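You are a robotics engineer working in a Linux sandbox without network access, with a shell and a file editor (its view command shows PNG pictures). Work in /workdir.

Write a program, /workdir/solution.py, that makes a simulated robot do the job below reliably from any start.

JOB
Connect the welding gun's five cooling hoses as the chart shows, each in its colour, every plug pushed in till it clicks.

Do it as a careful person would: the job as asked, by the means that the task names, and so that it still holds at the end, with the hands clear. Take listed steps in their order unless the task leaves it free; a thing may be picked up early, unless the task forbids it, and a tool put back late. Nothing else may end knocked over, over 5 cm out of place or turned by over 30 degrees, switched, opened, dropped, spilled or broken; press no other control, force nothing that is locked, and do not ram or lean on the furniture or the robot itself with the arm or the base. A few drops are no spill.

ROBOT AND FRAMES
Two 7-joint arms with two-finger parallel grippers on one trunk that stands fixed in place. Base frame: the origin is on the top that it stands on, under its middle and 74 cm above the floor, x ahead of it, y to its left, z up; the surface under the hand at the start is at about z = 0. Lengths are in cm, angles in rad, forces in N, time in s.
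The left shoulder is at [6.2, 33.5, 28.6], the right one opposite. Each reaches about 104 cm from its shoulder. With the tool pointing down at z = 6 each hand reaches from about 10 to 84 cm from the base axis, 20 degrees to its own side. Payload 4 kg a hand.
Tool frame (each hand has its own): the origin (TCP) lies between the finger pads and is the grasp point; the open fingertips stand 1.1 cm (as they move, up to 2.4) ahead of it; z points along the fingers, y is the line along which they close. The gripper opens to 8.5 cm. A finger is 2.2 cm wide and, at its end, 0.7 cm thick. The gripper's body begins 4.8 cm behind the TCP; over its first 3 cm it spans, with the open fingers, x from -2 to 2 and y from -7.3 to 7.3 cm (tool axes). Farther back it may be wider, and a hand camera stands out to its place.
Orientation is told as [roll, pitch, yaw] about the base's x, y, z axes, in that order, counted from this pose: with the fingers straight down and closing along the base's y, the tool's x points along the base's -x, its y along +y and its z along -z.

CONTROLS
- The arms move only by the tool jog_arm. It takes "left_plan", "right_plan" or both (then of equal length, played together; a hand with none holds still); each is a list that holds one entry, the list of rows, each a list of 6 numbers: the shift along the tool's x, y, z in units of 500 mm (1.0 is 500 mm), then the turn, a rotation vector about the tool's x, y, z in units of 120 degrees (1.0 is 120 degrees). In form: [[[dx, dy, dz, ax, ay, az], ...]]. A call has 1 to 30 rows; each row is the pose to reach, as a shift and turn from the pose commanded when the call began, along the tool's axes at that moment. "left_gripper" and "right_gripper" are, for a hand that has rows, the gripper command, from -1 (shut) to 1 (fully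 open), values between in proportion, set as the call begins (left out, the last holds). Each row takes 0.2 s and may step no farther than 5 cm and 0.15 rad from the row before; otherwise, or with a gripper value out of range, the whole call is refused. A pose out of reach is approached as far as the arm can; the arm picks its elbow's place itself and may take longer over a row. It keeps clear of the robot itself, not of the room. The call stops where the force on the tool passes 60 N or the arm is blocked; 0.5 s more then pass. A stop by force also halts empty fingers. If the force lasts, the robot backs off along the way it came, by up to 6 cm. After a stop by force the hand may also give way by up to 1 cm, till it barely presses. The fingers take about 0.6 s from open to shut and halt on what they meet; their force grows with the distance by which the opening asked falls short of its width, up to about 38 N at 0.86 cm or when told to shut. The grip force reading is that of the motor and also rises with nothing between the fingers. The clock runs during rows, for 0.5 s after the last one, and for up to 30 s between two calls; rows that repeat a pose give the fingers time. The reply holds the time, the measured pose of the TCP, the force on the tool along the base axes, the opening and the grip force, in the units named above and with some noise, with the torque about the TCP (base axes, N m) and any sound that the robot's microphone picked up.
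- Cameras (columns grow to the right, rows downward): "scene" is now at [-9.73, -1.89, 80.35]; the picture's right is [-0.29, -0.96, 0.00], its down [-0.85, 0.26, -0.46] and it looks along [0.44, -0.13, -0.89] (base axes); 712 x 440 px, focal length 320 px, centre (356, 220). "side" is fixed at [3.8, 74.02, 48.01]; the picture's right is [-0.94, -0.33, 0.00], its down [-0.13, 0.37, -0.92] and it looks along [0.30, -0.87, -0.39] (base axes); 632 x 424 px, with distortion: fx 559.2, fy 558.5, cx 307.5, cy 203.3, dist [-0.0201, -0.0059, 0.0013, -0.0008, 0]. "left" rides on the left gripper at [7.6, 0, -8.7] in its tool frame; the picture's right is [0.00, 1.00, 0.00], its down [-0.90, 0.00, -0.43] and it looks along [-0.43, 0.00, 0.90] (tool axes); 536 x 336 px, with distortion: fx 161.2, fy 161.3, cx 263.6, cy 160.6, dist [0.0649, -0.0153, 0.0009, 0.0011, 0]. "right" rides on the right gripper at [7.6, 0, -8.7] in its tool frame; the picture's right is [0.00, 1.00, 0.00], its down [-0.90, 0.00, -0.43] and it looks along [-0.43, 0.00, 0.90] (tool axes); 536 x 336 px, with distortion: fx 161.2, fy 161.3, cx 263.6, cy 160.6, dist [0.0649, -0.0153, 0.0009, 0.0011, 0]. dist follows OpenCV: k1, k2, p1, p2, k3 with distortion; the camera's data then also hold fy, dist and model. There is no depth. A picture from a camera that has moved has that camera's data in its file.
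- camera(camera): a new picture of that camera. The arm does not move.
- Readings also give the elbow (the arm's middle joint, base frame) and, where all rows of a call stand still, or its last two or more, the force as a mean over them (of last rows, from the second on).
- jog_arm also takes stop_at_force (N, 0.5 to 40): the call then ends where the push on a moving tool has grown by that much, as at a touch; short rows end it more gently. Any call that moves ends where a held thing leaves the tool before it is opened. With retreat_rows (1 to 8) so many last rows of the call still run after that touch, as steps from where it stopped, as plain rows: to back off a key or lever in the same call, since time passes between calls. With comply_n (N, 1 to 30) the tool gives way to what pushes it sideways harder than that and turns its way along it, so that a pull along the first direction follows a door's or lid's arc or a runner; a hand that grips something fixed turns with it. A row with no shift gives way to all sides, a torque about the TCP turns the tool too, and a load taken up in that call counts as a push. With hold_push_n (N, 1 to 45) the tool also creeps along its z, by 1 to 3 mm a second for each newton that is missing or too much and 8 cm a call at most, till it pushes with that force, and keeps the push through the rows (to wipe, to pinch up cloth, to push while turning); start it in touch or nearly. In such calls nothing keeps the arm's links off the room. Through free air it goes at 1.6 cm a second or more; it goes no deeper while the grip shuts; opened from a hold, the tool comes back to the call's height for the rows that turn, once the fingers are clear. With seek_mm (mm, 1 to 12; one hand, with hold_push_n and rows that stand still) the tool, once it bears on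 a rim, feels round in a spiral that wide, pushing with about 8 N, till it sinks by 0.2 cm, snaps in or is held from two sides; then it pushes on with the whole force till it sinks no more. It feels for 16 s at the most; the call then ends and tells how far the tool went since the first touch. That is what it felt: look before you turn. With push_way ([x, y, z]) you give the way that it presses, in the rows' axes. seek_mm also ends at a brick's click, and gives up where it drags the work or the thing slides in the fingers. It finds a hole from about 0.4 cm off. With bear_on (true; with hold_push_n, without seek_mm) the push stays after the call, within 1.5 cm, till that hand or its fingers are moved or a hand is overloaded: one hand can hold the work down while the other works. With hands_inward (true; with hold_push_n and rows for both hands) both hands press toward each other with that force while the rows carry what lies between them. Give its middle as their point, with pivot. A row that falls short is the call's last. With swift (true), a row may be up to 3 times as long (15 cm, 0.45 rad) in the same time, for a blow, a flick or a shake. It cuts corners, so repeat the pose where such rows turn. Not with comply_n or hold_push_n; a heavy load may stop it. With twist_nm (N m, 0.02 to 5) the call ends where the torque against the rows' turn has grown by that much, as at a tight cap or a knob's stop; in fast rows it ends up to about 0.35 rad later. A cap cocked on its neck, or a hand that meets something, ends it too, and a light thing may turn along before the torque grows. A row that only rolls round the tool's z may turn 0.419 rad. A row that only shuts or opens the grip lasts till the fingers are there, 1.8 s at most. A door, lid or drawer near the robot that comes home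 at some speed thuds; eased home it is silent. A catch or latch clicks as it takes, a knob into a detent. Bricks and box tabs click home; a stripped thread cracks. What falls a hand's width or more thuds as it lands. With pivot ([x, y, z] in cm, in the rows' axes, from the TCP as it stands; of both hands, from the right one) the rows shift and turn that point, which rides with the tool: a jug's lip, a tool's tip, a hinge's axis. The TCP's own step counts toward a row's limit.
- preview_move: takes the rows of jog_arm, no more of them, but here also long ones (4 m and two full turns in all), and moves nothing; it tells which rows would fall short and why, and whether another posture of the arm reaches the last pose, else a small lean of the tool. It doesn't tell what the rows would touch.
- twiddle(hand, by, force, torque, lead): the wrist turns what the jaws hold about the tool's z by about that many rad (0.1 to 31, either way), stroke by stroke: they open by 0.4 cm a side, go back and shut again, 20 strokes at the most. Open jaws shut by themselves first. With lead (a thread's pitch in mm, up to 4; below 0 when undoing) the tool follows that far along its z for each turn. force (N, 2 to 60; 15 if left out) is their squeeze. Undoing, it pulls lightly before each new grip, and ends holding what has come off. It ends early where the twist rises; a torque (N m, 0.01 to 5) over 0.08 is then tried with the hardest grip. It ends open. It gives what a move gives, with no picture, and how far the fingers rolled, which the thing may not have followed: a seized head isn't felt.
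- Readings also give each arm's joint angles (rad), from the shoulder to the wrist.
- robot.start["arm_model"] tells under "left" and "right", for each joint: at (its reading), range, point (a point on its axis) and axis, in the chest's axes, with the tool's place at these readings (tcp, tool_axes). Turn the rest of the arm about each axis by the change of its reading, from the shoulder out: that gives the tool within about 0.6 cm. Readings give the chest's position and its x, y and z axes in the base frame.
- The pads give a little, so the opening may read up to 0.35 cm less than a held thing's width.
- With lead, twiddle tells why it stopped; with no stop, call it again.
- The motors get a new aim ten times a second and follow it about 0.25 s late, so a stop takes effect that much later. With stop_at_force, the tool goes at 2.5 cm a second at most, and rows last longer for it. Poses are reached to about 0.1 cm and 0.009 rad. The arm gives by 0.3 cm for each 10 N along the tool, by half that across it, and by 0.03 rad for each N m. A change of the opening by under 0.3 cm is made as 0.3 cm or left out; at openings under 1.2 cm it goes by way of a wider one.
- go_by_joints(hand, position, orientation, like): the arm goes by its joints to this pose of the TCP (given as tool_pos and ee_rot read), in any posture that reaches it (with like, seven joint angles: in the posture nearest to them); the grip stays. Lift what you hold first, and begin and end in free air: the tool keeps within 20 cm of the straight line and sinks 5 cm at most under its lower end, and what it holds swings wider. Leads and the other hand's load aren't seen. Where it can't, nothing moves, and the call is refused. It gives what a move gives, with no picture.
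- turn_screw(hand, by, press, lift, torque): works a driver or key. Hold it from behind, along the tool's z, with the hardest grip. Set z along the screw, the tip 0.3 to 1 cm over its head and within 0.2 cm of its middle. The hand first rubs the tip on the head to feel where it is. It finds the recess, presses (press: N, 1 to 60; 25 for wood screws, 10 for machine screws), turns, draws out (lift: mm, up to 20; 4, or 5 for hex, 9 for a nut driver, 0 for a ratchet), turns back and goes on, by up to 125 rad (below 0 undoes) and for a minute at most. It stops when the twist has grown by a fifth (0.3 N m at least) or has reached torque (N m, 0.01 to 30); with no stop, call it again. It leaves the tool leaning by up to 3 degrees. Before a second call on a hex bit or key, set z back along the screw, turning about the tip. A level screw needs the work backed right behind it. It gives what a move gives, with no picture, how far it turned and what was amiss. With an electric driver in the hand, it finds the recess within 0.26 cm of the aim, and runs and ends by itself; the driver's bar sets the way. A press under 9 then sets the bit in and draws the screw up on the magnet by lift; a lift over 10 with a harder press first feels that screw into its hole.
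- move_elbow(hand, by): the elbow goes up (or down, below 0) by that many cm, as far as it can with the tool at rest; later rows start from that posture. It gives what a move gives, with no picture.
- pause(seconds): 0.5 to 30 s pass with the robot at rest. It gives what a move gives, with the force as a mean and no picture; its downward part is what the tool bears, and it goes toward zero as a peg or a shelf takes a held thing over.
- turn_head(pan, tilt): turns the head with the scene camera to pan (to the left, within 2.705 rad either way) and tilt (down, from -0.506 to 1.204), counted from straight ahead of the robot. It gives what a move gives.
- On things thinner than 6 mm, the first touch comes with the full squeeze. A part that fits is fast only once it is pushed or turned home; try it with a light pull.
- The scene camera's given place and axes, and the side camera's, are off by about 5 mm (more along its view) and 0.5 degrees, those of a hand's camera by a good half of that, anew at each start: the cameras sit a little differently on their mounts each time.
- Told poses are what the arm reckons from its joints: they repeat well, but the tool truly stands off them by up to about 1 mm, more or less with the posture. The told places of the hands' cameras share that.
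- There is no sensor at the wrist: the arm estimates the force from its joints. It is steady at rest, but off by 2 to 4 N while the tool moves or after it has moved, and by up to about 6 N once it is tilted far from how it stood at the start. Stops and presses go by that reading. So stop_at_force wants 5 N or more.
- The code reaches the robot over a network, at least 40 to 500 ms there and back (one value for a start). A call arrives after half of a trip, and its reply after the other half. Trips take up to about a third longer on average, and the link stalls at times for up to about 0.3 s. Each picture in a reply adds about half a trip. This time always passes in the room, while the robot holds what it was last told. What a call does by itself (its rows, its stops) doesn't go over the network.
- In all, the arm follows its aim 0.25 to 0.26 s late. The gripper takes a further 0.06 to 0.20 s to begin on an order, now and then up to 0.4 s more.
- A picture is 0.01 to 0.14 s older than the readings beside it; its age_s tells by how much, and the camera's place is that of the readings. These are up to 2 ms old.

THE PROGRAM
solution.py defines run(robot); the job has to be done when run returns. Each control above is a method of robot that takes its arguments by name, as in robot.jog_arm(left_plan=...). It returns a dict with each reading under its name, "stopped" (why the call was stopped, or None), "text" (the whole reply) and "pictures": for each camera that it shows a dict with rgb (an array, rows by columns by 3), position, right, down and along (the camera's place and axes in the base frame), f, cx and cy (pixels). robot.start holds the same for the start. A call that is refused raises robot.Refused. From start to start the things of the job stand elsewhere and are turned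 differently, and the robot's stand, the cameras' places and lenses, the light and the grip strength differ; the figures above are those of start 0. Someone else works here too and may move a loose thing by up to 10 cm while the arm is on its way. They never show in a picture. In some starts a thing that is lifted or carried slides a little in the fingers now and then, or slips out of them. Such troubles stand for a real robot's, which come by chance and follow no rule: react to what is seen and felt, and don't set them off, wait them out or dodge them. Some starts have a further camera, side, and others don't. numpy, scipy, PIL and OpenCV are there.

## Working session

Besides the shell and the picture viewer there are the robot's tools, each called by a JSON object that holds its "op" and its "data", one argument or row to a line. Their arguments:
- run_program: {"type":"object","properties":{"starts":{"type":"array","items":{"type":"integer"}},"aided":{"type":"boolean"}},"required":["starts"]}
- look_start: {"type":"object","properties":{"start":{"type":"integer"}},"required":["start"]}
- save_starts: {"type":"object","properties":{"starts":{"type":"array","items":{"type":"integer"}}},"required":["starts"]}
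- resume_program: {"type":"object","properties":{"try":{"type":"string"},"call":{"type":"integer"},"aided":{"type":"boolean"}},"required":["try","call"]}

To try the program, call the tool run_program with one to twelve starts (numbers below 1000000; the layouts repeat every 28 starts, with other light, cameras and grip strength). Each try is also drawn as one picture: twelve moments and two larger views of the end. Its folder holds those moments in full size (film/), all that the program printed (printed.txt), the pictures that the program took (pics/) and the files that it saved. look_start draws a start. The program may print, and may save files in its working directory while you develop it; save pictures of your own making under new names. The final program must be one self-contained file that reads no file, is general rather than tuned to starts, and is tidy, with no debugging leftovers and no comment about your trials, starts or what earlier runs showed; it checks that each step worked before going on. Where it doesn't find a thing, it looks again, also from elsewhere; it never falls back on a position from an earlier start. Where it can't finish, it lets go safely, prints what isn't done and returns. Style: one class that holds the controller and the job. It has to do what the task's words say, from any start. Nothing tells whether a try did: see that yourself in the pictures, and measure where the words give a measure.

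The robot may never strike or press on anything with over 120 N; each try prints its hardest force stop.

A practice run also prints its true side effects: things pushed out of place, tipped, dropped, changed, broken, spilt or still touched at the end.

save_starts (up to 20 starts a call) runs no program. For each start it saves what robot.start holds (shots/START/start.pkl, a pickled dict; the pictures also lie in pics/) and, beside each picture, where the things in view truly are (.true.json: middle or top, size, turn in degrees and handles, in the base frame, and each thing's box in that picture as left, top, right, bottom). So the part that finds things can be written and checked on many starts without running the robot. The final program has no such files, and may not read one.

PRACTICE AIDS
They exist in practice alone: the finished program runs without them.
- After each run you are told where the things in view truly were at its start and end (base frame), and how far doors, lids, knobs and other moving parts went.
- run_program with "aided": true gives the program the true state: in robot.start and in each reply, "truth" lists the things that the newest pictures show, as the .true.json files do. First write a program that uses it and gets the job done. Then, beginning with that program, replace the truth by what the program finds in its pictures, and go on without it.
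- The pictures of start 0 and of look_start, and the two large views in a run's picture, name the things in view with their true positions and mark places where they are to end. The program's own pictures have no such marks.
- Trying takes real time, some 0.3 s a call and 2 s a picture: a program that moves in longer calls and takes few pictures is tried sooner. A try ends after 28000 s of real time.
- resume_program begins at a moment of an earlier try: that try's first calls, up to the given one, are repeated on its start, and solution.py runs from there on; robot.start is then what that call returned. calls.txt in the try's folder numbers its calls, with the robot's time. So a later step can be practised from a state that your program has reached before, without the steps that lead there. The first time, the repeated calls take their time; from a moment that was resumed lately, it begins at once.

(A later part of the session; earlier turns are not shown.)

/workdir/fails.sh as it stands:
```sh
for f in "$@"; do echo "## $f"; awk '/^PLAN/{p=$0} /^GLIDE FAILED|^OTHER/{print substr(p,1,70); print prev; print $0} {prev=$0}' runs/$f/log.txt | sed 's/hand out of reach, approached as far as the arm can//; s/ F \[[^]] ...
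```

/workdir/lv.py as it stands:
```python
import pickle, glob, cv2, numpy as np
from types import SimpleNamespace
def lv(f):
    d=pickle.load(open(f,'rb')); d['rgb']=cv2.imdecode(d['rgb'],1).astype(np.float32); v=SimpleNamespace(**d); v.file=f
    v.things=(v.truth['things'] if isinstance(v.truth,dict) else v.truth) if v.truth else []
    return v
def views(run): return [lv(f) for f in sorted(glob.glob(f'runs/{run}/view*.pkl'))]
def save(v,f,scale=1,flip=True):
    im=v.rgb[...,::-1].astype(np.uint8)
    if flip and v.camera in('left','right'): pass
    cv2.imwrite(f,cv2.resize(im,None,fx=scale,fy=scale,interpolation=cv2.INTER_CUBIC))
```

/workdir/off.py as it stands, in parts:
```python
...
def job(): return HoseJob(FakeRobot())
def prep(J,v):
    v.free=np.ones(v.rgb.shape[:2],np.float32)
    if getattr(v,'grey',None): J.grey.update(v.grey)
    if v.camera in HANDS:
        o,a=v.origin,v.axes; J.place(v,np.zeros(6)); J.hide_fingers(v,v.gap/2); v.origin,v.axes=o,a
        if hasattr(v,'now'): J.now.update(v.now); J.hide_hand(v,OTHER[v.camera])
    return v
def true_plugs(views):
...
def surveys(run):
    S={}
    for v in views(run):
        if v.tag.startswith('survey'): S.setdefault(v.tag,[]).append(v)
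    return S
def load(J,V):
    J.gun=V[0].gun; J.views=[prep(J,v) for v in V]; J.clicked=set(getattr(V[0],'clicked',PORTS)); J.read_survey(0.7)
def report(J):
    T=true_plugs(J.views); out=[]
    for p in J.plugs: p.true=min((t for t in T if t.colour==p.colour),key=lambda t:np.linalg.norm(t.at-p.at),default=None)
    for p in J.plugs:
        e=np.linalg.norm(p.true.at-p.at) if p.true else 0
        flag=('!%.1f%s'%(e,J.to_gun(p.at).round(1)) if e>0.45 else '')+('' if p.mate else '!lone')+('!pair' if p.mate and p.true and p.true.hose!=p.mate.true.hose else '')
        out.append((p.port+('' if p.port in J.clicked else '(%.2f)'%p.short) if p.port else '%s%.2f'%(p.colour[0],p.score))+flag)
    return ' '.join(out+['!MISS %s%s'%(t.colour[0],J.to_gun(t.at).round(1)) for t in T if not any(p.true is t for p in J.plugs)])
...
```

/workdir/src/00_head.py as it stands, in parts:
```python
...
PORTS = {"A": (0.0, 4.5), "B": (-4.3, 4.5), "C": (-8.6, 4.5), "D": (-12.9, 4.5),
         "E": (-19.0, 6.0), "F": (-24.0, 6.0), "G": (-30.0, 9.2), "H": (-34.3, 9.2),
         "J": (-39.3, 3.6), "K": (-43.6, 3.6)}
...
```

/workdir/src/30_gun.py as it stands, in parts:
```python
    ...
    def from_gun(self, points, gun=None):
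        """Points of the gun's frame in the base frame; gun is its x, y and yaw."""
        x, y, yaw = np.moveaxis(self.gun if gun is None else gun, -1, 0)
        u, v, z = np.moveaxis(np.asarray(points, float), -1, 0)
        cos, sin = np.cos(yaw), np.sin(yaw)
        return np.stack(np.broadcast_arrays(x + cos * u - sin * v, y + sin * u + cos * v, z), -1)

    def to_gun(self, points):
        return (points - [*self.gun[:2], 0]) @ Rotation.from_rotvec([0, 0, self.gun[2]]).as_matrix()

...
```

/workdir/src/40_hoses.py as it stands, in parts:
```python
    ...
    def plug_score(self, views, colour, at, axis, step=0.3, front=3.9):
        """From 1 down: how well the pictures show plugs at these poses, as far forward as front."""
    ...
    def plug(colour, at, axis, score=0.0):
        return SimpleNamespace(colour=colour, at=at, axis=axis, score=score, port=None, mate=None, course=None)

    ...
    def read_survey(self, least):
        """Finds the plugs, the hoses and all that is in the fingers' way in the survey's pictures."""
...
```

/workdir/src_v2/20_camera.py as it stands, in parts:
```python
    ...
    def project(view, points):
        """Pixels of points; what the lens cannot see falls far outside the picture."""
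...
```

```bash
cd /workdir; sh fails.sh 012_start5 012_start10 012_start12 012_start2 012_start4 | grep -v 'force on the tool changed' | cut -c1-260 | head -70; grep -h "meet the other" runs/012_start10/log.txt | cut -c1-500
```

```text
## 012_start5
PLAN connectK left [-11.98 -50.23   0.56] [-1.14  0.43  0.  ] cost 6.0
  623.1 l n=17 st [28.22, -37.08, 12.02, -0.23, 0.35, -0.11] q [1.1, 1.2, -1.1, 0.8, 1.3, 1.4, -1.6]  left : row 15 (row 15: the arm would meet the other arm; short by 0.9 cm and 0.105 rad)
GLIDE FAILED left [28.92, -35.11, 12.0, 0.0, 0.33, -0.1] None
PLAN shiftE right [-23.57 -34.37   0.72] [ 1.42 -0.6   0.  ] cost 13.8
## 012_start10
PLAN connectJ left [-12.52 -44.64   0.44] [-1.06  0.32  0.  ] cost 4.5
  332.3 l n=12 st [27.89, -32.57, 11.93, -0.24, 0.31, 0.0] q [1.0, 1.2, -1.1, 0.9, 1.3, 1.5, -1.6]  left : row 10 (row 10: the arm would meet the other arm; short by 0.9 cm and 0.122 rad)
GLIDE FAILED left [28.89, -30.81, 12.0, -0.0, 0.3, 0.0] None
PLAN shiftE right [-18.91 -15.47   0.35] [0.67 0.   0.  ] cost 14.7 2.
## 012_start12
PLAN connectB right [-20.79   7.15   0.4 ] [1.58 0.28 0.  ] cost 2.0 2
  297.1 r n=19 st [24.7, -4.54, 22.3, 0.33, -0.02, -0.02] q [3.1, -0.5, 1.6, 1.9, 0.6, 1.3, -1.3]  right : row 5 (row 5: joint 1 at its end (1 is at the shoulder); short by 0.8 cm and 0.035 rad)
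GLIDE FAILED right [17.71, 18.42, 8.1, 1.58, 0.28, 0.01] None
PLAN connectK left [-20.66 -50.48   0.66] [-1.58  0.28 -0.16] cost 8.2
  345.8 l n=18 st [18.47, -28.33, 19.33, -1.15, 0.14, -0.14] q [1.1, 0.7, -0.3, 1.2, 0.1, 1.1, -0.3]  left : row 12 (row 12: the arm would meet the other arm; short by 1.7 cm and 0.105 rad)
GLIDE FAILED left [19.05, -34.81, 8.25, -1.58, 0.28, -0.16] None
PLAN connectC right [-19.17  -5.36   0.4 ] [1.69 0.28 0.  ] cost 1.0 2
  657.0 r n=20 st [23.35, -2.88, 20.63, 0.81, 0.09, -0.02] q [3.1, -0.4, 1.7, 2.0, 0.6, 1.1, -0.9]  right : row 10 (row 10: joint 1 at its end (1 is at the shoulder); short by 1.3 cm and 0.105 rad)
GLIDE FAILED right [19.56, 5.93, 8.1, 1.69, 0.28, 0.0] None
PLAN connectE left [ -8.19 -50.37   0.4 ] [-1.19  0.28  0.  ] cost 2.8
  711.9 l n=18 st [24.14, -36.96, 11.99, -0.93, 0.27, -0.01] q [1.4, 0.9, -0.0, 0.9, 0.2, 1.0, -0.5]  left : row 10 (row 10: the arm would meet the other arm; short by 1.0 cm and 0.017 rad)
GLIDE FAILED left [28.94, -5.54, 12.0, -0.0, 0.3, 0.0] None
PLAN connectC right [-19.88  -6.81   0.37] [1.58 0.24 0.  ] cost 0.9 2
  760.9 r n=19 st [22.69, -3.02, 20.42, 0.8, 0.09, -0.01] q [3.1, -0.5, 1.6, 2.0, 0.6, 1.1, -1.0]  right : row 10 (row 10: joint 1 at its end (1 is at the shoulder); short by 1.5 cm and 0.105 rad)
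GLIDE FAILED right [18.6, 4.74, 8.14, 1.58, 0.24, 0.0] None
PLAN shiftC right [-24.13  -0.49   0.16] [1.11 0.   0.  ] cost 6.3 2.4
  884.0 r n=16 st [23.41, -4.9, 22.07, 0.26, -0.08, -0.02] q [3.1, -0.6, 1.6, 1.9, 0.5, 1.3, -1.3]  right : row 4 (row 4: joint 1 at its end (1 is at the shoulder); short by 0.5 cm and 0.017 rad)
GLIDE FAILED right [14.34, 12.97, 8.16, 1.11, -0.05, 0.1] None
PLAN connectC left [-25.52  -3.03   0.89] [1.08 0.13 0.16] cost 3.8 2.
PLAN shiftC right [-26.2   -4.5    0.53] [ 1.08 -0.4   0.  ] cost 6.4 
  970.1 r n=15 st [23.46, -5.43, 22.13, 0.24, -0.19, -0.02] q [3.1, -0.7, 1.6, 1.8, 0.5, 1.4, -1.3]  right : row 5 (row 5: joint 1 at its end (1 is at the shoulder); short by 2.6 cm and 0.105 rad)
GLIDE FAILED right [13.75, 11.71, 7.9, 1.08, -0.4, 0.0] None
PLAN connectH left [-11.94 -56.73   0.55] [-1.2   0.42  0.  ] cost 4.7
  1083.6 l n=14 st [26.44, -43.2, 10.14, -1.09, 0.43, 0.0] q [1.2, 1.1, -0.5, 0.9, 0.7, 0.9, -0.6]  left : row 3 (row 3: the arm would meet the other arm; short by 1.7 cm and 0.017 rad)
GLIDE FAILED left [28.87, -20.84, 12.0, -0.0, 0.33, -0.0] None
PLAN connectC right [-40.36   1.41   0.31] [2.33 0.12 0.  ] cost 1.6 2
  1246.3 r n=19 st [20.23, -5.4, 22.4, 0.51, -0.05, -0.03] q [3.1, -0.4, 1.6, 2.0, 0.4, 1.2, -1.1]  right : row 6 (row 6: joint 1 at its end (1 is at the shoulder); short by 0.3 cm and 0.017 rad)
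GLIDE FAILED right [-1.22, 14.17, 8.25, 2.33, 0.5, 0.39] None
PLAN shiftC right [-39.44   0.42   0.32] [ 2.34 -0.2   0.  ] cost 6.3 
  1297.5 r n=24 st [14.11, -10.17, 19.22, 1.11, -0.17, 0.06] q [3.1, -0.4, 1.6, 2.1, 0.3, 1.2, -0.5]  right : row 2 (row 2: joint 1 at its end (1 is at the shoulder); short by 1.4 cm and 0.07 rad)
GLIDE FAILED right [-2.06, 15.03, 8.16, 2.34, 0.32, 0.54] None
PLAN connectG left [ -1.7  -30.27   1.92] [-2.67 -0.77  0.4 ] cost 20.
  1341.4 l n=16 st [25.33, -15.33, 20.19, -1.64, -0.53, 0.19] q [1.3, 1.0, -0.2, 0.7, 0.4, 1.9, 0.2]  left : row 1 (row 1: the arm would meet the other arm; short by 0.6 cm and 0.105 rad)
GLIDE FAILED left [30.79, -17.31, 7.22, -2.67, -0.35, 0.19] None
## 012_start2
PLAN connectC right [-20.94   0.37   0.52] [1.17 0.26 0.  ] cost 3.1 2
  724.4 r n=3 st [37.98, -6.55, 3.63, 0.01, 0.09, -0.04] q [1.0, 0.6, 0.4, 2.0, -0.2, 0.5, -0.5]  stops so far: 1 stopped in row 3 (right hand): the arm was blocked; the commanded pose is now the measured one
GLIDE FAILED right [39.91, -5.16, 4.07, 0.0, 0.15, 0.0] stopped in row 3 (right hand): the arm was blocked; the commanded pose is now the measured one
PLAN connectC right [-16.67  -2.06   0.43] [0.91 0.3  0.  ] cost 0.3 2
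  812.1 r n=4 st [38.15, -7.48, 3.52, 0.01, 0.19, -0.06] q [0.9, 0.6, 0.1, 2.1, 0.3, 0.4, -1.1]  stops so far: 2 stopped in row 4 (right hand): the arm was blocked; the commanded pose is now the measured one
GLIDE FAILED right [39.85, -5.16, 4.06, 0.0, 0.23, 0.0] stopped in row 4 (right hand): the arm was blocked; the commanded pose is now the measured one
PLAN connectC right [-13.78  -4.44   0.42] [0.7  0.29 0.  ] cost 0.2 2
  905.4 r n=12 st [34.75, -4.24, 18.64, -6.64, 0.24, -0.01] q [1.6, 1.5, 2.4, 1.9, 1.9, -2.0, -3.1]  right : row 5 (row 5: joint 6, 7 at its end (1 is at the shoulder); short by 0.7 cm and 0.035 rad) stops so far: 2
GLIDE FAILED right [21.24, -8.17, 20.95, -1.01, 0.06, -0.1] None
PLAN shiftE right [-36.36 -46.5    0.72] [-2.23 -0.6   0.  ] cost 7.3 
  969.8 r n=17 st [6.53, -43.97, 2.21, -2.84, -0.59, 0.01] q [-2.7, 0.7, -0.4, 2.5, -0.0, 0.4, -0.5] {'stop_at_force': 8} right : row 6 (row 6: joint 4 at its end (1 is at the shoulder); short by 0.3 cm and 0.157 rad) st
GLIDE FAILED right [7.2, -43.12, 0.72, -2.23, -0.6, 0.0] None
## 012_start4
PLAN connectF right [-16.32   3.59   0.4 ] [2.   0.27 0.  ] cost 0.9 2
  102.2 r n=15 st [33.41, 4.42, 17.55, 1.76, 0.25, -0.0] q [3.1, -0.9, 1.6, 1.8, 0.9, 1.1, 0.1]  right : row 11 (row 11: joint 1 at its end (1 is at the shoulder); short by 2.8 cm and 0.122 rad)
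GLIDE FAILED right [33.1, 10.16, 8.1, 2.0, 0.27, 0.0] None
PLAN connectF right [-8.66  4.77  0.4 ] [1.61 0.28 0.  ] cost 1.0 2.4 
  219.1 r n=20 st [39.49, 5.82, 17.53, 1.49, 0.28, 0.01] q [3.1, -0.9, 1.6, 1.7, 1.0, 1.2, -0.1]  right : row 16 (row 16: joint 1 at its end (1 is at the shoulder); short by 1.6 cm and 0.035 rad)
GLIDE FAILED right [39.96, 11.07, 8.09, 1.61, 0.28, 0.0] None
PLAN connectF right [-16.57   1.59   0.38] [1.8  0.26 0.  ] cost 0.8 2
  329.4 r n=21 st [32.8, 4.7, 17.41, 1.71, 0.26, 0.01] q [3.1, -0.9, 1.6, 1.9, 0.9, 1.1, 0.0]  right : row 18 (row 18: joint 1 at its end (1 is at the shoulder); short by 3.5 cm and 0.087 rad)
GLIDE FAILED right [32.42, 8.14, 8.12, 1.8, 0.26, 0.0] None
PLAN connectC right [-20.54  -1.18   0.38] [1.57 0.25 0.  ] cost 0.6 2
  775.8 r n=14 st [28.42, 3.06, 17.33, 1.48, 0.25, 0.0] q [3.1, -0.7, 1.6, 2.0, 0.9, 1.0, -0.3]  right : row 11 (row 11: joint 1 at its end (1 is at the shoulder); short by 2.2 cm and 0.087 rad)
  332.3 l n=12 st [27.89, -32.57, 11.93, -0.24, 0.31, 0.0] F [-0.3, 0.8, 2.0] gap 1.58 q [1.0, 1.2, -1.1, 0.9, 1.3, 1.5, -1.6]  left hand out of reach, approached as far as the arm can: row 10 (row 10: the arm would meet the other arm; short by 0.9 cm and 0.122 rad)
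```

```bash
cd /workdir; ls cache; cat > crop.py <<'E'
# crop.py RUN first_view count gx gy gz [half]: crops round a gun-frame point
from off import *
run,n0,cnt=sys.argv[1],int(sys.argv[2]),int(sys.argv[3]); p=np.array(list(map(float,sys.argv[4:7]))); half=int(sys.argv[7]) if len(sys.argv)>7 else 40
J=job(); ims=[]
for n in range(n0,n0+cnt):
    v=lv(f'runs/{run}/view{n:03d}.pkl'); J.gun=v.gun; c=J.project(v,J.from_gun(p))
    im=cv2.getRectSubPix(v.rgb[...,::-1].astype(np.uint8),(2*half,2*half),tuple(np.clip(c,-500,1500).tolist()))
    im=cv2.resize(im,(300,300),interpolation=cv2.INTER_CUBIC); cv2.putText(im,f'{n} {c.round().tolist()}',(4,14),0,0.5,(0,255,0),1); cv2.drawMarker(im,(150,150),(0,255,0),0,6); ims.append(im)
while len(ims)%5: ims.append(0*ims[0])
cv2.imwrite('v/a.png',np.vstack([np.hstack(ims[i:i+5]) for i in range(0,len(ims),5)]))
E
python3 crop.py 012_start9 87 10 -18.5 -49 0.9; grep '^== survey6' runs/012_start9/log.txt
```

```text
012_start6.pkl
012_start9.pkl
== survey6 t=485 view87 B!lone r0.95[-27.8, -6.6, 0.9] r0.91[-13.3, -62.5, 1.0] D J b0.93[-9.5, 5.9, 0.8] b0.90[-24.2, -38.2, 1.1] F G !MISS r[-18.5, -49.0, 0.9]
```

View /workdir/v/a.png

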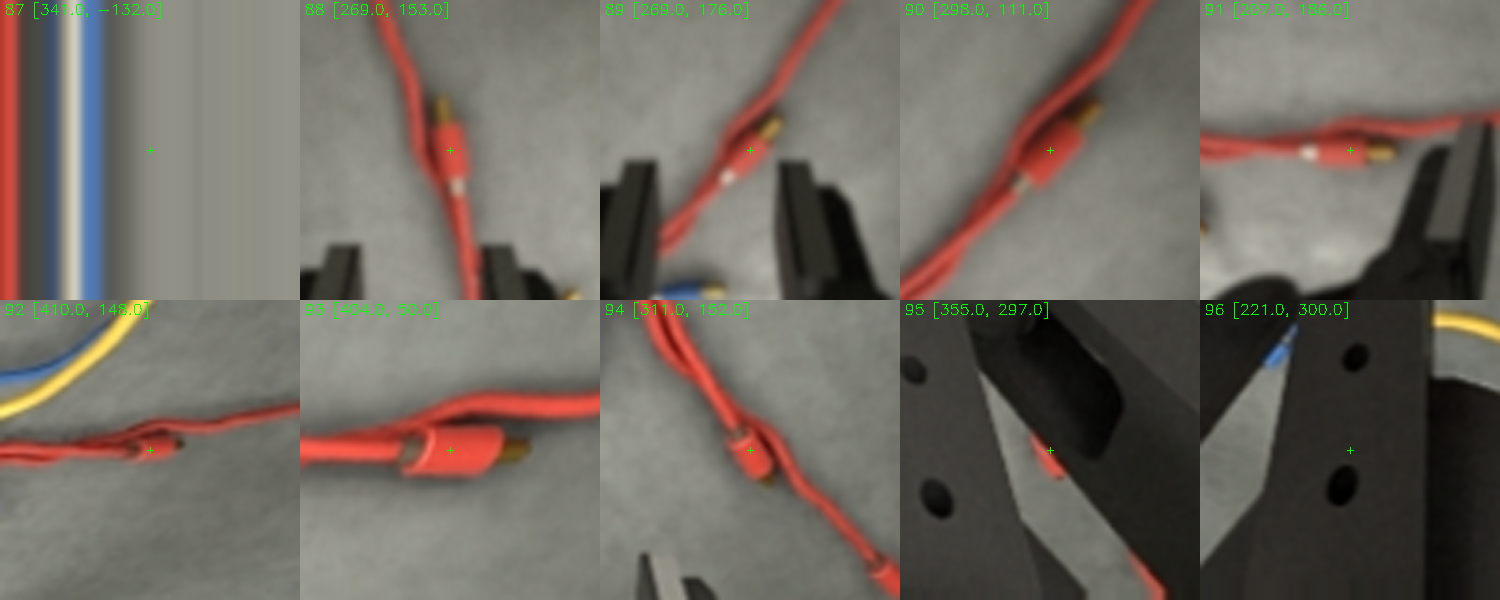

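```bash
cd /workdir; cat > t_miss.py <<'E'
from off import *
for a in sys.argv[1:]:
    run,only=a.split(':'); S=surveys(run)
    for k in only.split(','):
        V=S['survey'+k]; J=job(); J.gun=V[0].gun; J.views=[prep(J,v) for v in V]; J.clicked=set(PORTS)
        cands=[]; orig=J.fit_plug
        def fp(*a,**k):
            r=orig(*a,**k); cands.append(r); return r
        J.fit_plug=fp; J.read_survey(0.7); T=true_plugs(J.views); print(run,k,report(J))
        for t in T:
            if not any(p.true is t and np.linalg.norm(p.at-t.at)<0.45 for p in J.plugs):
                f=orig(J.views,J.plug(t.colour,t.at,t.axis))
                print('  true',t.colour,J.to_gun(t.at),'score at truth %.2f'%J.plug_score(J.views,t.colour,t.at,t.axis),'fit %.2f'%f.score,f.at-t.at,'cands',[(round(float(c.score),2),(c.at-t.at).round(1).tolist()) for c in cands if c.colour==t.colour and np.linalg.norm(c.at-t.at)<2.5])
        print('  ghosts',sorted([(c.colour[0],round(float(c.score),2)) for c in cands if min([np.linalg.norm(c.at-t.at) for t in T if t.colour==c.colour],default=9)>1.3],key=lambda x:-x[1])[:4])
E
python3 t_miss.py 012_start9:4,6,8,13,14 012_start6:17,21 012_start12:8,13
```

```text
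012_start9 4 r0.97 r0.95 r0.93 r0.92 J!lone b0.94 b0.90 F G !MISS b[-15.   -4.3   0.9]
  true blue [-11.29   7.59   0.8 ] score at truth 0.94 fit 0.94 [0.   0.05 0.08] cands [(0.94, [0.0, 0.1, 0.1])]
  true blue [-24.81 -37.27   0.8 ] score at truth 0.89 fit 0.90 [-0.01  0.07  0.16] cands [(0.9, [-0.0, 0.1, 0.2])]
  true blue [-15.04  -4.3    0.93] score at truth 0.54 fit 0.60 [-0.09  0.09  0.68] cands [(0.66, [0.6, -0.1, 0.0]), (0.62, [0.1, 0.3, 0.1])]
  true blue [ -1.38 -39.3    3.6 ] score at truth 0.80 fit 0.84 [-0.07  0.1   0.13] cands [(0.84, [-0.1, 0.1, 0.1])]
  true yellow [ -1.4  -23.98   6.  ] score at truth 0.61 fit 0.67 [0.19 0.19 0.08] cands []
  true yellow [ -1.39 -30.     9.2 ] score at truth 0.69 fit 0.72 [0.09 0.17 0.01] cands []
  true red [-28.31  -5.41   0.88] score at truth 0.94 fit 0.95 [0.07 0.03 0.01] cands [(0.95, [0.1, 0.0, 0.0])]
  true red [-14.03 -61.72   0.88] score at truth 0.90 fit 0.92 [-0.02  0.19  0.18] cands [(0.92, [-0.0, 0.2, 0.2]), (0.85, [0.1, 0.3, 0.7]), (0.28, [0.6, -1.0, 0.9])]
  true red [-19.07   7.79   0.8 ] score at truth 0.96 fit 0.97 [ 0.02  0.06 -0.06] cands [(0.97, [0.0, 0.1, -0.1])]
  true red [-22.01 -48.46   0.93] score at truth 0.92 fit 0.93 [0.01 0.1  0.17] cands [(0.93, [0.0, 0.1, 0.2]), (0.93, [0.0, 0.1, 0.2])]
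  ghosts [('r', 0.67), ('r', 0.6), ('b', 0.58), ('r', 0.54)]
012_start9 6 B!lone r0.95 r0.91 D J b0.93 b0.90 F G !MISS r[-18.5 -49.    0.9]
  true blue [-9.52  5.9   0.88] score at truth 0.92 fit 0.93 [ 0.02  0.03 -0.  ] cands [(0.93, [0.0, 0.0, -0.0])]
  true blue [-24.19 -38.27   0.8 ] score at truth 0.87 fit 0.90 [0.02 0.07 0.24] cands [(0.9, [0.0, 0.1, 0.3])]
  true blue [ -1.41 -12.9    4.5 ] score at truth 0.85 fit 0.86 [0.01 0.09 0.04] cands [(0.86, [0.0, 0.1, 0.0])]
  true blue [ -1.38 -39.3    3.6 ] score at truth 0.80 fit 0.84 [-0.07  0.1   0.11] cands [(0.83, [-0.0, 0.2, 0.0])]
  true yellow [ -1.4  -23.98   6.  ] score at truth 0.61 fit 0.66 [0.11 0.2  0.08] cands []
  true yellow [ -1.39 -30.     9.2 ] score at truth 0.69 fit 0.71 [ 0.16  0.18 -0.02] cands []
  true red [-27.82  -6.62   0.8 ] score at truth 0.94 fit 0.95 [ 0.03 -0.01  0.07] cands [(0.95, [0.0, -0.0, 0.1]), (0.95, [0.0, -0.0, 0.1])]
  true red [-13.26 -62.63   0.8 ] score at truth 0.92 fit 0.91 [-0.02  0.14  0.19] cands [(0.91, [-0.0, 0.2, 0.2])]
  true red [-1.42 -4.28  4.5 ] score at truth 0.85 fit 0.87 [0.03 0.12 0.07] cands [(0.87, [0.0, 0.1, 0.1])]
  true red [-18.53 -49.03   0.95] score at truth 0.46 fit 0.48 [ 0.16 -0.06  1.23] cands [(0.43, [0.4, 0.8, 0.8])]
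  ghosts [('r', 0.61), ('b', 0.57), ('r', 0.56), ('r', 0.55)]
012_start9 8 B!lone r0.94 r0.91 C D J b0.85!0.6[-25.1 -39.    1.3] F G !MISS r[-21.7 -51.8   0.9]
  true blue [-1.42 -8.58  4.5 ] score at truth 0.85 fit 0.86 [0.01 0.09 0.09] cands [(0.86, [0.0, 0.1, 0.1])]
  true blue [-25.23 -39.16   0.8 ] score at truth 0.82 fit 0.85 [0.1  0.15 0.49] cands [(0.85, [0.1, 0.2, 0.5])]
  true blue [ -1.41 -12.9    4.5 ] score at truth 0.84 fit 0.85 [0.03 0.06 0.08] cands [(0.85, [0.0, 0.1, 0.1])]
  true blue [ -1.38 -39.2    3.6 ] score at truth 0.81 fit 0.83 [-0.06  0.07  0.03] cands [(0.83, [-0.1, 0.0, 0.2])]
  true yellow [ -1.4  -23.98   6.  ] score at truth 0.61 fit 0.66 [0.2  0.18 0.12] cands []
  true yellow [ -1.39 -30.     9.2 ] score at truth 0.68 fit 0.70 [0.09 0.15 0.02] cands []
  true red [-25.87  -8.43   0.8 ] score at truth 0.93 fit 0.94 [0.05 0.03 0.11] cands [(0.94, [0.1, 0.0, 0.1])]
  true red [-14.71 -64.75   0.88] score at truth 0.90 fit 0.92 [-0.03  0.18  0.06] cands [(0.91, [-0.0, 0.2, 0.1]), (0.91, [-0.0, 0.3, 0.1])]
  true red [-1.42 -4.28  4.5 ] score at truth 0.85 fit 0.86 [0.01 0.06 0.12] cands [(0.86, [0.0, 0.1, 0.1]), (0.86, [0.0, 0.1, 0.1])]
  true red [-21.68 -51.83   0.93] score at truth 0.64 fit 0.49 [ 0.23 -0.3   0.95] cands [(0.49, [0.2, -0.3, 1.0])]
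  ghosts [('r', 0.62), ('b', 0.61), ('b', 0.57), ('r', 0.51)]
012_start9 13 A(0.80)!pair B!pair r0.89!lone C!lone D J F G !MISS b[-20.9 -42.7   0.9] !MISS r[-18.8 -47.3   1. ]
  true blue [-1.42 -8.58  4.5 ] score at truth 0.84 fit 0.86 [0.03 0.09 0.11] cands [(0.86, [0.0, 0.1, 0.1]), (0.86, [0.0, 0.1, 0.1])]
  true blue [-20.87 -42.72   0.92] score at truth 0.68 fit 0.69 [-0.07 -0.02 -0.08] cands [(0.68, [-0.1, 0.2, 0.4])]
  true blue [ -1.41 -12.9    4.5 ] score at truth 0.84 fit 0.85 [0.03 0.06 0.07] cands [(0.85, [0.0, 0.1, 0.1])]
  true blue [ -1.38 -39.3    3.6 ] score at truth 0.78 fit 0.84 [-0.06  0.1   0.13] cands [(0.84, [-0.1, 0.1, 0.1])]
  true yellow [ -1.4  -23.98   6.  ] score at truth 0.61 fit 0.66 [0.15 0.19 0.1 ] cands []
  true yellow [ -1.39 -30.     9.2 ] score at truth 0.69 fit 0.71 [ 0.17  0.18 -0.02] cands []
  true red [-2.23  0.    4.38] score at truth 0.81 fit 0.85 [0.08 0.07 0.16] cands [(0.85, [0.1, 0.1, 0.2]), (0.85, [0.1, 0.1, 0.2])]
  true red [-18.83 -47.33   0.96] score at truth 0.59 fit 0.53 [ 0.43 -0.1   1.32] cands [(0.52, [0.6, 0.0, 1.1]), (0.47, [0.4, 0.7, 0.6])]
  true red [-1.42 -4.3   4.5 ] score at truth 0.82 fit 0.83 [0.04 0.07 0.03] cands [(0.83, [0.0, 0.1, 0.0])]
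  true red [-15.54 -51.36   0.8 ] score at truth 0.88 fit 0.89 [0.03 0.13 0.19] cands [(0.89, [0.0, 0.1, 0.2]), (0.89, [0.0, 0.2, 0.2]), (0.89, [0.0, 0.1, 0.2])]
  ghosts [('b', 0.55), ('r', 0.46)]
012_start9 14 B K!lone r0.87 C D J b0.72 F G !MISS r[-17.4 -48.1   0.9]
  true blue [-1.42 -8.58  4.5 ] score at truth 0.84 fit 0.86 [0.01 0.1  0.11] cands [(0.86, [0.0, 0.1, 0.1]), (0.53, [0.5, -0.5, -2.1])]
  true blue [-20.95 -43.32   0.8 ] score at truth 0.68 fit 0.71 [-0.05 -0.01  0.23] cands [(0.72, [-0.1, -0.0, 0.3])]
  true blue [ -1.41 -12.9    4.5 ] score at truth 0.84 fit 0.85 [0.03 0.09 0.05] cands [(0.85, [0.0, 0.1, 0.1]), (0.85, [0.0, 0.1, 0.1])]
  true blue [ -1.38 -39.3    3.6 ] score at truth 0.76 fit 0.83 [-0.07  0.17  0.12] cands [(0.83, [-0.1, 0.2, 0.1])]
  true yellow [ -1.4  -23.98   6.  ] score at truth 0.60 fit 0.66 [0.14 0.22 0.08] cands []
  true yellow [ -1.39 -30.     9.2 ] score at truth 0.68 fit 0.72 [ 0.15  0.19 -0.02] cands []
  true red [ -1.37 -43.6    3.6 ] score at truth 0.80 fit 0.85 [ 0.    0.19 -0.03] cands [(0.85, [0.0, 0.2, -0.0])]
  true red [-17.36 -48.08   0.89] score at truth 0.17 fit 0.23 [0.12 0.13 0.85] cands [(0.53, [0.1, 0.6, 0.5])]
  true red [-1.42 -4.3   4.5 ] score at truth 0.84 fit 0.86 [0.02 0.08 0.1 ] cands [(0.85, [0.0, 0.1, 0.1]), (0.86, [0.0, 0.1, 0.1])]
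  true red [-14.65 -51.36   0.8 ] score at truth 0.86 fit 0.87 [-0.02  0.18  0.22] cands [(0.87, [-0.0, 0.2, 0.2])]
  ghosts [('r', 0.6), ('b', 0.53), ('r', 0.52), ('r', 0.49)]
012_start6 17 B K r0.93 r0.92 C D J b0.73!1.1[-38.5 -31.7   1.8] G y0.89
  true blue [-1.37 -8.63  4.5 ] score at truth 0.86 fit 0.86 [-0.01  0.02  0.07] cands [(0.86, [-0.0, 0.0, 0.1]), (0.86, [-0.0, 0.0, 0.1])]
  true blue [-38.9  -31.72   0.8 ] score at truth 0.73 fit 0.74 [0.33 0.01 0.88] cands [(0.73, [0.4, 0.0, 1.0]), (0.72, [0.3, -0.1, 0.9])]
  true blue [ -1.38 -12.93   4.5 ] score at truth 0.85 fit 0.86 [-0.01  0.04  0.05] cands [(0.86, [-0.0, 0.0, 0.0])]
  true blue [ -1.41 -39.33   3.6 ] score at truth 0.87 fit 0.90 [-0.03  0.14  0.04] cands [(0.89, [-0.1, 0.1, 0.0])]
  true yellow [-23.64 -10.68   0.8 ] score at truth 0.88 fit 0.89 [ 0.13 -0.16  0.34] cands [(0.89, [0.1, -0.2, 0.3]), (0.87, [-0.0, 0.2, 0.5]), (0.89, [0.1, -0.2, 0.4])]
  true yellow [ -1.4  -30.03   9.2 ] score at truth 0.82 fit 0.84 [-0.02 -0.04  0.16] cands [(0.84, [-0.0, -0.0, 0.2])]
  true red [-20.43  11.29   0.8 ] score at truth 0.91 fit 0.93 [ 0.02 -0.04  0.22] cands [(0.93, [0.0, -0.0, 0.2]), (0.87, [0.1, -0.1, 0.7])]
  true red [-42.01 -39.64   0.93] score at truth 0.92 fit 0.92 [0.14 0.04 0.14] cands [(0.92, [0.1, 0.0, 0.1]), (0.92, [0.2, 0.0, 0.2])]
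  true red [-1.37 -4.33  4.5 ] score at truth 0.85 fit 0.86 [-0.06 -0.01  0.06] cands [(0.86, [-0.1, -0.0, 0.1]), (0.86, [-0.1, -0.0, 0.1])]
  true red [ -1.42 -43.63   3.6 ] score at truth 0.83 fit 0.88 [-0.04  0.17  0.04] cands [(0.88, [-0.0, 0.2, 0.0])]
  ghosts [('r', 0.64), ('y', 0.64), ('y', 0.64), ('r', 0.58)]
012_start6 21 A B K r0.93 C!lone D J G y0.88 !MISS b[-38.8 -30.3   0.8]
  true blue [-1.37 -8.63  4.5 ] score at truth 0.85 fit 0.86 [-0.01  0.04  0.08] cands [(0.86, [-0.0, 0.0, 0.1])]
  true blue [-38.75 -30.27   0.8 ] score at truth 0.62 fit 0.68 [ 0.31 -0.01  0.94] cands [(0.68, [0.3, 0.0, 1.0])]
  true blue [ -1.38 -12.93   4.5 ] score at truth 0.85 fit 0.86 [-0.03  0.08  0.02] cands [(0.86, [-0.0, 0.1, 0.0])]
  true blue [ -1.41 -39.33   3.6 ] score at truth 0.87 fit 0.90 [0.   0.13 0.01] cands [(0.9, [-0.1, 0.2, -0.0])]
  true yellow [-24.38  -9.96   0.92] score at truth 0.86 fit 0.88 [-0.01  0.06  0.32] cands [(0.88, [-0.0, 0.1, 0.3])]
  true yellow [ -1.4  -30.03   9.2 ] score at truth 0.82 fit 0.83 [ 0.01 -0.01  0.15] cands [(0.83, [-0.0, -0.0, 0.2])]
  true red [-1.36 -0.03  4.5 ] score at truth 0.86 fit 0.87 [0.   0.05 0.1 ] cands [(0.87, [-0.0, 0.0, 0.1])]
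  true red [-41.44 -38.12   0.93] score at truth 0.92 fit 0.93 [0.1  0.1  0.11] cands [(0.93, [0.1, 0.1, 0.1]), (0.93, [0.1, 0.1, 0.1])]
  true red [-1.37 -4.33  4.5 ] score at truth 0.84 fit 0.84 [-0.02  0.02  0.  ] cands [(0.84, [-0.0, 0.0, 0.0]), (0.84, [-0.0, 0.0, 0.0])]
  true red [ -1.42 -43.63   3.6 ] score at truth 0.83 fit 0.88 [-0.04  0.19  0.04] cands [(0.88, [-0.1, 0.2, 0.0])]
  ghosts [('y', 0.7), ('y', 0.65), ('y', 0.65), ('y', 0.63)]
012_start12 8 B K r0.95 r0.93 D J b0.96 b0.95 y0.85!lone !MISS y[-2.3 -1.8  0.8]
  true blue [-19.32  -5.26   0.8 ] score at truth 0.93 fit 0.96 [0.13 0.04 0.16] cands [(0.96, [0.1, 0.0, 0.2]), (0.96, [0.1, 0.0, 0.2])]
  true blue [ -8.12 -50.49   0.8 ] score at truth 0.94 fit 0.95 [-0.01 -0.01  0.08] cands [(0.95, [-0.0, -0.0, 0.1]), (0.95, [-0.0, -0.0, 0.1])]
  true blue [ -1.37 -12.86   4.5 ] score at truth 0.88 fit 0.88 [-0.   -0.04  0.15] cands [(0.88, [-0.0, -0.0, 0.1])]
  true blue [ -1.37 -39.26   3.6 ] score at truth 0.87 fit 0.89 [-0.11  0.09  0.01] cands [(0.88, [-0.1, 0.1, -0.0]), (0.63, [-0.3, 0.7, 1.5])]
  true yellow [-2.26 -1.76  0.8 ] score at truth 0.78 fit 0.80 [0.09 0.08 0.09] cands []
  true yellow [ -1.87 -35.76   0.8 ] score at truth 0.84 fit 0.85 [0.01 0.1  0.4 ] cands [(0.85, [0.0, 0.1, 0.4]), (0.85, [-0.0, 0.1, 0.4]), (0.73, [0.1, -0.5, 0.6]), (0.7, [-0.0, 0.1, 1.2])]
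  true red [-25.66  -2.56   0.8 ] score at truth 0.93 fit 0.95 [0.19 0.03 0.18] cands [(0.95, [0.2, 0.0, 0.2]), (0.95, [0.2, 0.0, 0.2])]
  true red [-24.08 -60.56   0.8 ] score at truth 0.93 fit 0.93 [-0.04  0.02  0.04] cands [(0.93, [-0.0, 0.0, 0.0]), (0.9, [0.2, 0.1, 0.4])]
  true red [-1.37 -4.26  4.5 ] score at truth 0.84 fit 0.85 [-0.04  0.1  -0.14] cands [(0.85, [-0.0, 0.1, -0.2]), (0.85, [-0.1, 0.1, -0.1]), (0.85, [0.0, 0.0, -0.0])]
  true red [ -1.37 -43.56   3.6 ] score at truth 0.85 fit 0.87 [-0.09  0.14  0.06] cands [(0.87, [-0.1, 0.1, -0.0])]
  ghosts [('y', 0.7), ('r', 0.67), ('y', 0.67), ('b', 0.64)]
012_start12 13 B K r0.93!lone D E J b0.88 y0.94!1.0[-2.3 -1.3  1.7] y0.85 !MISS r[-27.2  -2.    0.8]
  true blue [-25.47  -2.91   1.5 ] score at truth 0.85 fit 0.88 [ 0.14  0.02 -0.02] cands [(0.88, [0.1, 0.0, -0.0]), (0.88, [0.1, 0.0, -0.0])]
  true blue [ -1.37 -18.96   6.  ] score at truth 0.89 fit 0.89 [-0.05  0.04  0.02] cands [(0.89, [-0.0, 0.0, 0.0])]
  true blue [ -1.37 -12.86   4.5 ] score at truth 0.88 fit 0.88 [-0.01 -0.    0.05] cands [(0.88, [-0.0, -0.0, 0.0])]
  true blue [ -1.37 -39.26   3.6 ] score at truth 0.87 fit 0.88 [-0.04  0.09  0.01] cands [(0.88, [-0.1, 0.1, -0.0]), (0.89, [-0.1, 0.1, -0.0])]
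  true yellow [-2.26 -1.76  0.8 ] score at truth 0.78 fit 0.81 [0.06 0.06 0.14] cands [(0.94, [-0.1, 0.5, 0.9])]
  true yellow [ -1.87 -35.76   0.8 ] score at truth 0.84 fit 0.85 [0.05 0.06 0.3 ] cands [(0.85, [0.0, 0.1, 0.4]), (0.76, [0.1, -0.2, 0.5])]
  true red [-27.24  -1.96   0.8 ] score at truth 0.70 fit 0.77 [0.52 0.21 0.81] cands [(0.74, [0.6, 0.2, 0.8]), (0.77, [0.5, 0.2, 0.8])]
  true red [-24.26 -59.96   0.8 ] score at truth 0.93 fit 0.93 [0.02 0.09 0.02] cands [(0.93, [0.0, 0.1, 0.0]), (0.93, [0.0, 0.1, 0.0])]
  true red [-1.37 -4.26  4.5 ] score at truth 0.84 fit 0.85 [-0.08  0.02 -0.04] cands [(0.85, [-0.1, 0.0, -0.1]), (0.85, [-0.1, -0.0, -0.0])]
  true red [ -1.37 -43.56   3.6 ] score at truth 0.85 fit 0.87 [-0.06  0.11  0.01] cands [(0.87, [-0.1, 0.1, -0.1])]
  ghosts [('y', 0.71), ('y', 0.69), ('r', 0.66), ('y', 0.61)]
```

```bash
cd /workdir; python3 crop.py 012_start6 202 10 -38.9 -31.72 0.8 25; ls cache
```

```text
012_start10.pkl
012_start6.pkl
012_start9.pkl
```

View /workdir/v/a.png

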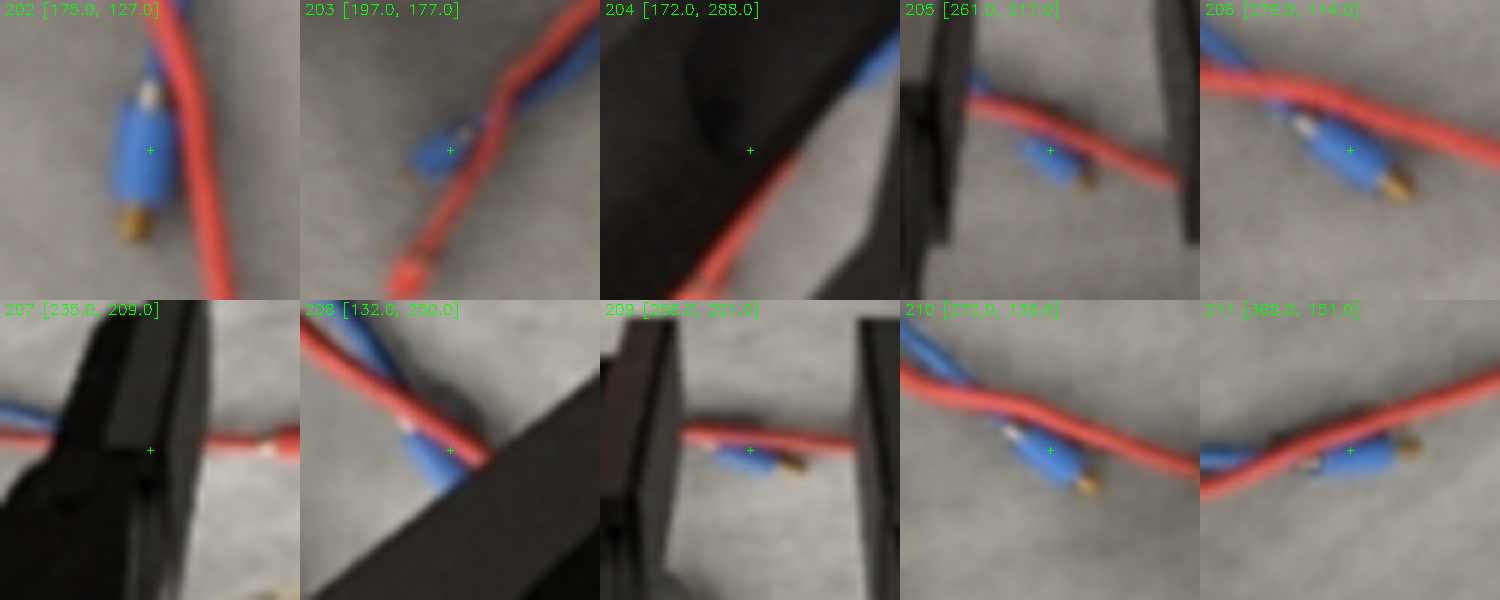

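```bash
cd /workdir; python3 - <<'E'
import re,glob,pickle,numpy as np
for s in (1,2,4,5,6,7,8,9,10,11,12,13):
    g=pickle.load(open(f'runs/012_start{s}/view020.pkl','rb'))['gun']
    R=[];Lh=[]
    for l in open(f'runs/012_start{s}/log.txt'):
        m=re.match(r'  [\d.]+ ([lr]) n=\d+ st (\[.*?\]) F (\[.*?\])',l)
        if m: (R if m[1]=='r' else Lh).append(eval(m[2])+eval(m[3]))
    R=np.array(R);Lh=np.array(Lh); i=R[:,1].argmin()
    print(s,g.round(1),'right min y',R[i,1],'gun frame %.1f'%(R[i,1]-g[1]),R[i,6:],'left min',Lh[:,1].min(),'max',Lh[:,1].max(),'right max',R[:,1].max())
E
grep -n -B8 -A3 'arm was blocked' runs/012_start2/log.txt | head -24 | cut -c1-200
```

```text
1 [48.4  8.4  0. ] right min y -61.09 gun frame -69.5 [0.  1.  2.1] left min -36.71 max 43.2 right max 4.19
2 [43.5  3.4  0. ] right min y -67.04 gun frame -70.5 [ 0.6 -0.9  0.3] left min -45.07 max 32.12 right max 6.27
4 [48.5  8.5 -0. ] right min y -64.92 gun frame -73.4 [-1.4  0.  -0.6] left min -40.39 max 42.16 right max 5.82
5 [38.5  8.5  0. ] right min y -69.11 gun frame -77.6 [1.9 0.9 0.1] left min -47.91 max 41.29 right max 17.06
6 [48.5 18.5  0. ] right min y -48.15 gun frame -66.7 [-1.1  1.5 -0.3] left min -23.9 max 32.09 right max 8.98
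7 [43.5 -1.5  0. ] right min y -64.19 gun frame -62.7 [ 0.9 -0.1 -0.3] left min -34.38 max 39.6 right max 11.75
8 [48.4 -6.5 -0. ] right min y -67.77 gun frame -61.2 [0.6 2.  0.1] left min -45.39 max 32.08 right max 2.85
9 [48.5 13.5 -0. ] right min y -58.38 gun frame -71.9 [ 0.1  2.  -0.9] left min -31.0 max 38.41 right max 13.58
10 [38.5  8.5 -0. ] right min y -64.6 gun frame -73.1 [ 0.2  1.8 -1.1] left min -40.25 max 39.47 right max 12.8
11 [43.5  8.5  0. ] right min y -64.09 gun frame -72.6 [ 1.   1.  -1.2] left min -39.26 max 39.35 right max 14.03
12 [38.5 13.5 -0. ] right min y -65.72 gun frame -79.2 [0.7 1.5 0.6] left min -43.23 max 50.97 right max 0.59
13 [48.6 13.6  0. ] right min y -55.95 gun frame -69.5 [ 1.1 -1.1  1.8] left min -31.49 max 39.51 right max 14.97
322-  708.7 r n=2 st [22.41, 3.87, 0.56, 1.13, 0.12, -0.0] F [0.9, -0.8, 2.0] gap 1.6 q [1.2, 0.6, 0.0, 2.1, -0.1, 0.3, 0.1] 
323-  709.8 r n=2 st [22.42, 3.79, 3.09, 1.13, 0.12, -0.0] F [-0.4, -2.3, -0.2] gap 1.6 q [1.2, 0.6, 0.1, 2.1, -0.1, 0.4, 0.1] 
324-  714.0 r n=18 st [33.9, -5.45, 11.77, 0.0, 0.15, -0.01] F [-6.6, -6.4, -2.5] gap 1.6 q [1.3, 0.4, 0.5, 2.1, -0.1, 0.7, -0.7] 
325-  717.2 l n=8 st [26.41, 7.54, 13.34, 0.0, -0.01, -0.1] F [-0.5, 1.5, -0.1] gap 2.43 q [0.4, 0.3, -0.6, 2.2, 0.1, 0.7, -1.0] 
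326-  719.3 l n=3 st [26.23, 7.64, 10.94, 0.01, -0.0, -0.35] F [0.2, 0.0, -0.8] gap 2.43 q [-0.0, 0.3, -0.8, 2.4, -0.2, 0.3, -0.5] 
327-grip view 125 prior [0.09 1.82] 0.149 seen [0.04 1.97] 0.150 true [-0.06  2.17] 0.108 tip y -0.04 
328-  721.3 r n=5 st [37.73, -5.7, 3.8, 0.01, 0.13, -0.02] F [-12.1, -13.0, -1.1] gap 1.6 q [1.1, 0.6, 0.4, 2.0, -0.3, 0.5, -0.5] 
329-  722.5 r n=3 st [38.63, -6.03, 3.83, -0.0, 0.12, -0.02] F [-20.0, -19.6, -2.3] gap 1.6 q [1.0, 0.6, 0.4, 2.0, -0.3, 0.5, -0.5] 
330:  724.4 r n=3 st [37.98, -6.55, 3.63, 0.01, 0.09, -0.04] F [-9.1, -8.6, -0.7] gap 1.6 q [1.0, 0.6, 0.4, 2.0, -0.2, 0.5, -0.5]  stops so far: 1 stopped in row 3 (right hand): the arm was blocked; t
331:GLIDE FAILED right [39.91, -5.16, 4.07, 0.0, 0.15, 0.0] stopped in row 3 (right hand): the arm was blocked; the commanded pose is now the measured one
332-TROUBLE the right hand did not get through
333-  727.8 l n=12 st [34.98, 32.08, 21.99, 0.5, -0.05, 0.03] F [1.0, 1.1, 0.0] gap 2.43 q [-0.4, 0.1, -0.5, 2.0, 0.1, 1.1, -0.6]  stops so far: 1
334-  732.0 r n=18 st [26.74, 1.35, 12.21, 0.83, 0.15, 0.0] F [-6.9, -10.9, -4.2] gap 1.6 q [1.2, 0.3, 0.2, 2.1, -0.1, 0.6, -0.1]  stops so far: 1
--
357-  796.5 r n=3 st [26.71, 1.62, 0.44, 0.9, 0.3, -0.01] F [0.4, -1.2, -0.5] gap 2.49 q [1.2, 0.6, 0.2, 2.3, 0.5, -0.1, -0.7] {'stop_at_force': 8} stops so far: 1
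358-  797.7 r n=2 st [26.77, 1.58, 0.43, 0.89, 0.3, -0.01] F [0.8, -2.0, 0.7] gap 1.6 q [1.2, 0.6, 0.2, 2.3, 0.5, -0.1, -0.7]  stops so far: 1
359-  798.8 r n=2 st [26.75, 1.55, 2.93, 0.89, 0.3, -0.01] F [-0.6, -1.3, -0.6] gap 1.6 q [1.2, 0.5, 0.1, 2.3, 0.5, 0.0, -0.7]  stops so far: 1
360-  803.8 r n=22 st [33.8, -5.62, 11.71, 0.01, 0.29, -0.01] F [-6.8, -7.7, -3.6] gap 1.6 q [1.1, 0.3, 0.2, 2.1, 0.4, 0.5, -1.3]  stops so far: 1
361-  806.8 l n=7 st [26.26, 10.37, 16.1, 0.0, 0.0, -0.1] F [-0.1, 1.9, 0.2] gap 2.43 q [0.2, 0.1, -0.6, 2.2, 0.0, 0.8, -0.8]  stops so far: 1
362-  808.3 l n=3 st [26.24, 7.62, 10.9, -0.0, -0.0, -0.35] F [1.3, 1.8, 0.8] gap 2.43 q [-0.0, 0.3, -0.7, 2.4, -0.2, 0.3, -0.5]  stops so far: 1
363-grip view 140 prior [0.23 1.88] 0.295 seen [0.14 1.98] 0.234 true [0.09 2.17] 0.179 tip y 0.01 
364-  810.2 r n=5 st [37.44, -5.95, 3.73, 0.0, 0.21, -0.02] F [-17.8, -18.5, -2.4] gap 1.6 q [0.9, 0.6, 0.1, 2.1, 0.3, 0.4, -1.1]  stops so far: 1
365:  812.1 r n=4 st [38.15, -7.48, 3.52, 0.01, 0.19, -0.06] F [-10.6, -6.9, -0.9] gap 1.63 q [0.9, 0.6, 0.1, 2.1, 0.3, 0.4, -1.1]  stops so far: 2 stopped in row 4 (right hand): the arm was blocked; 
366:GLIDE FAILED right [39.85, -5.16, 4.06, 0.0, 0.23, 0.0] stopped in row 4 (right hand): the arm was blocked; the commanded pose is now the measured one
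```

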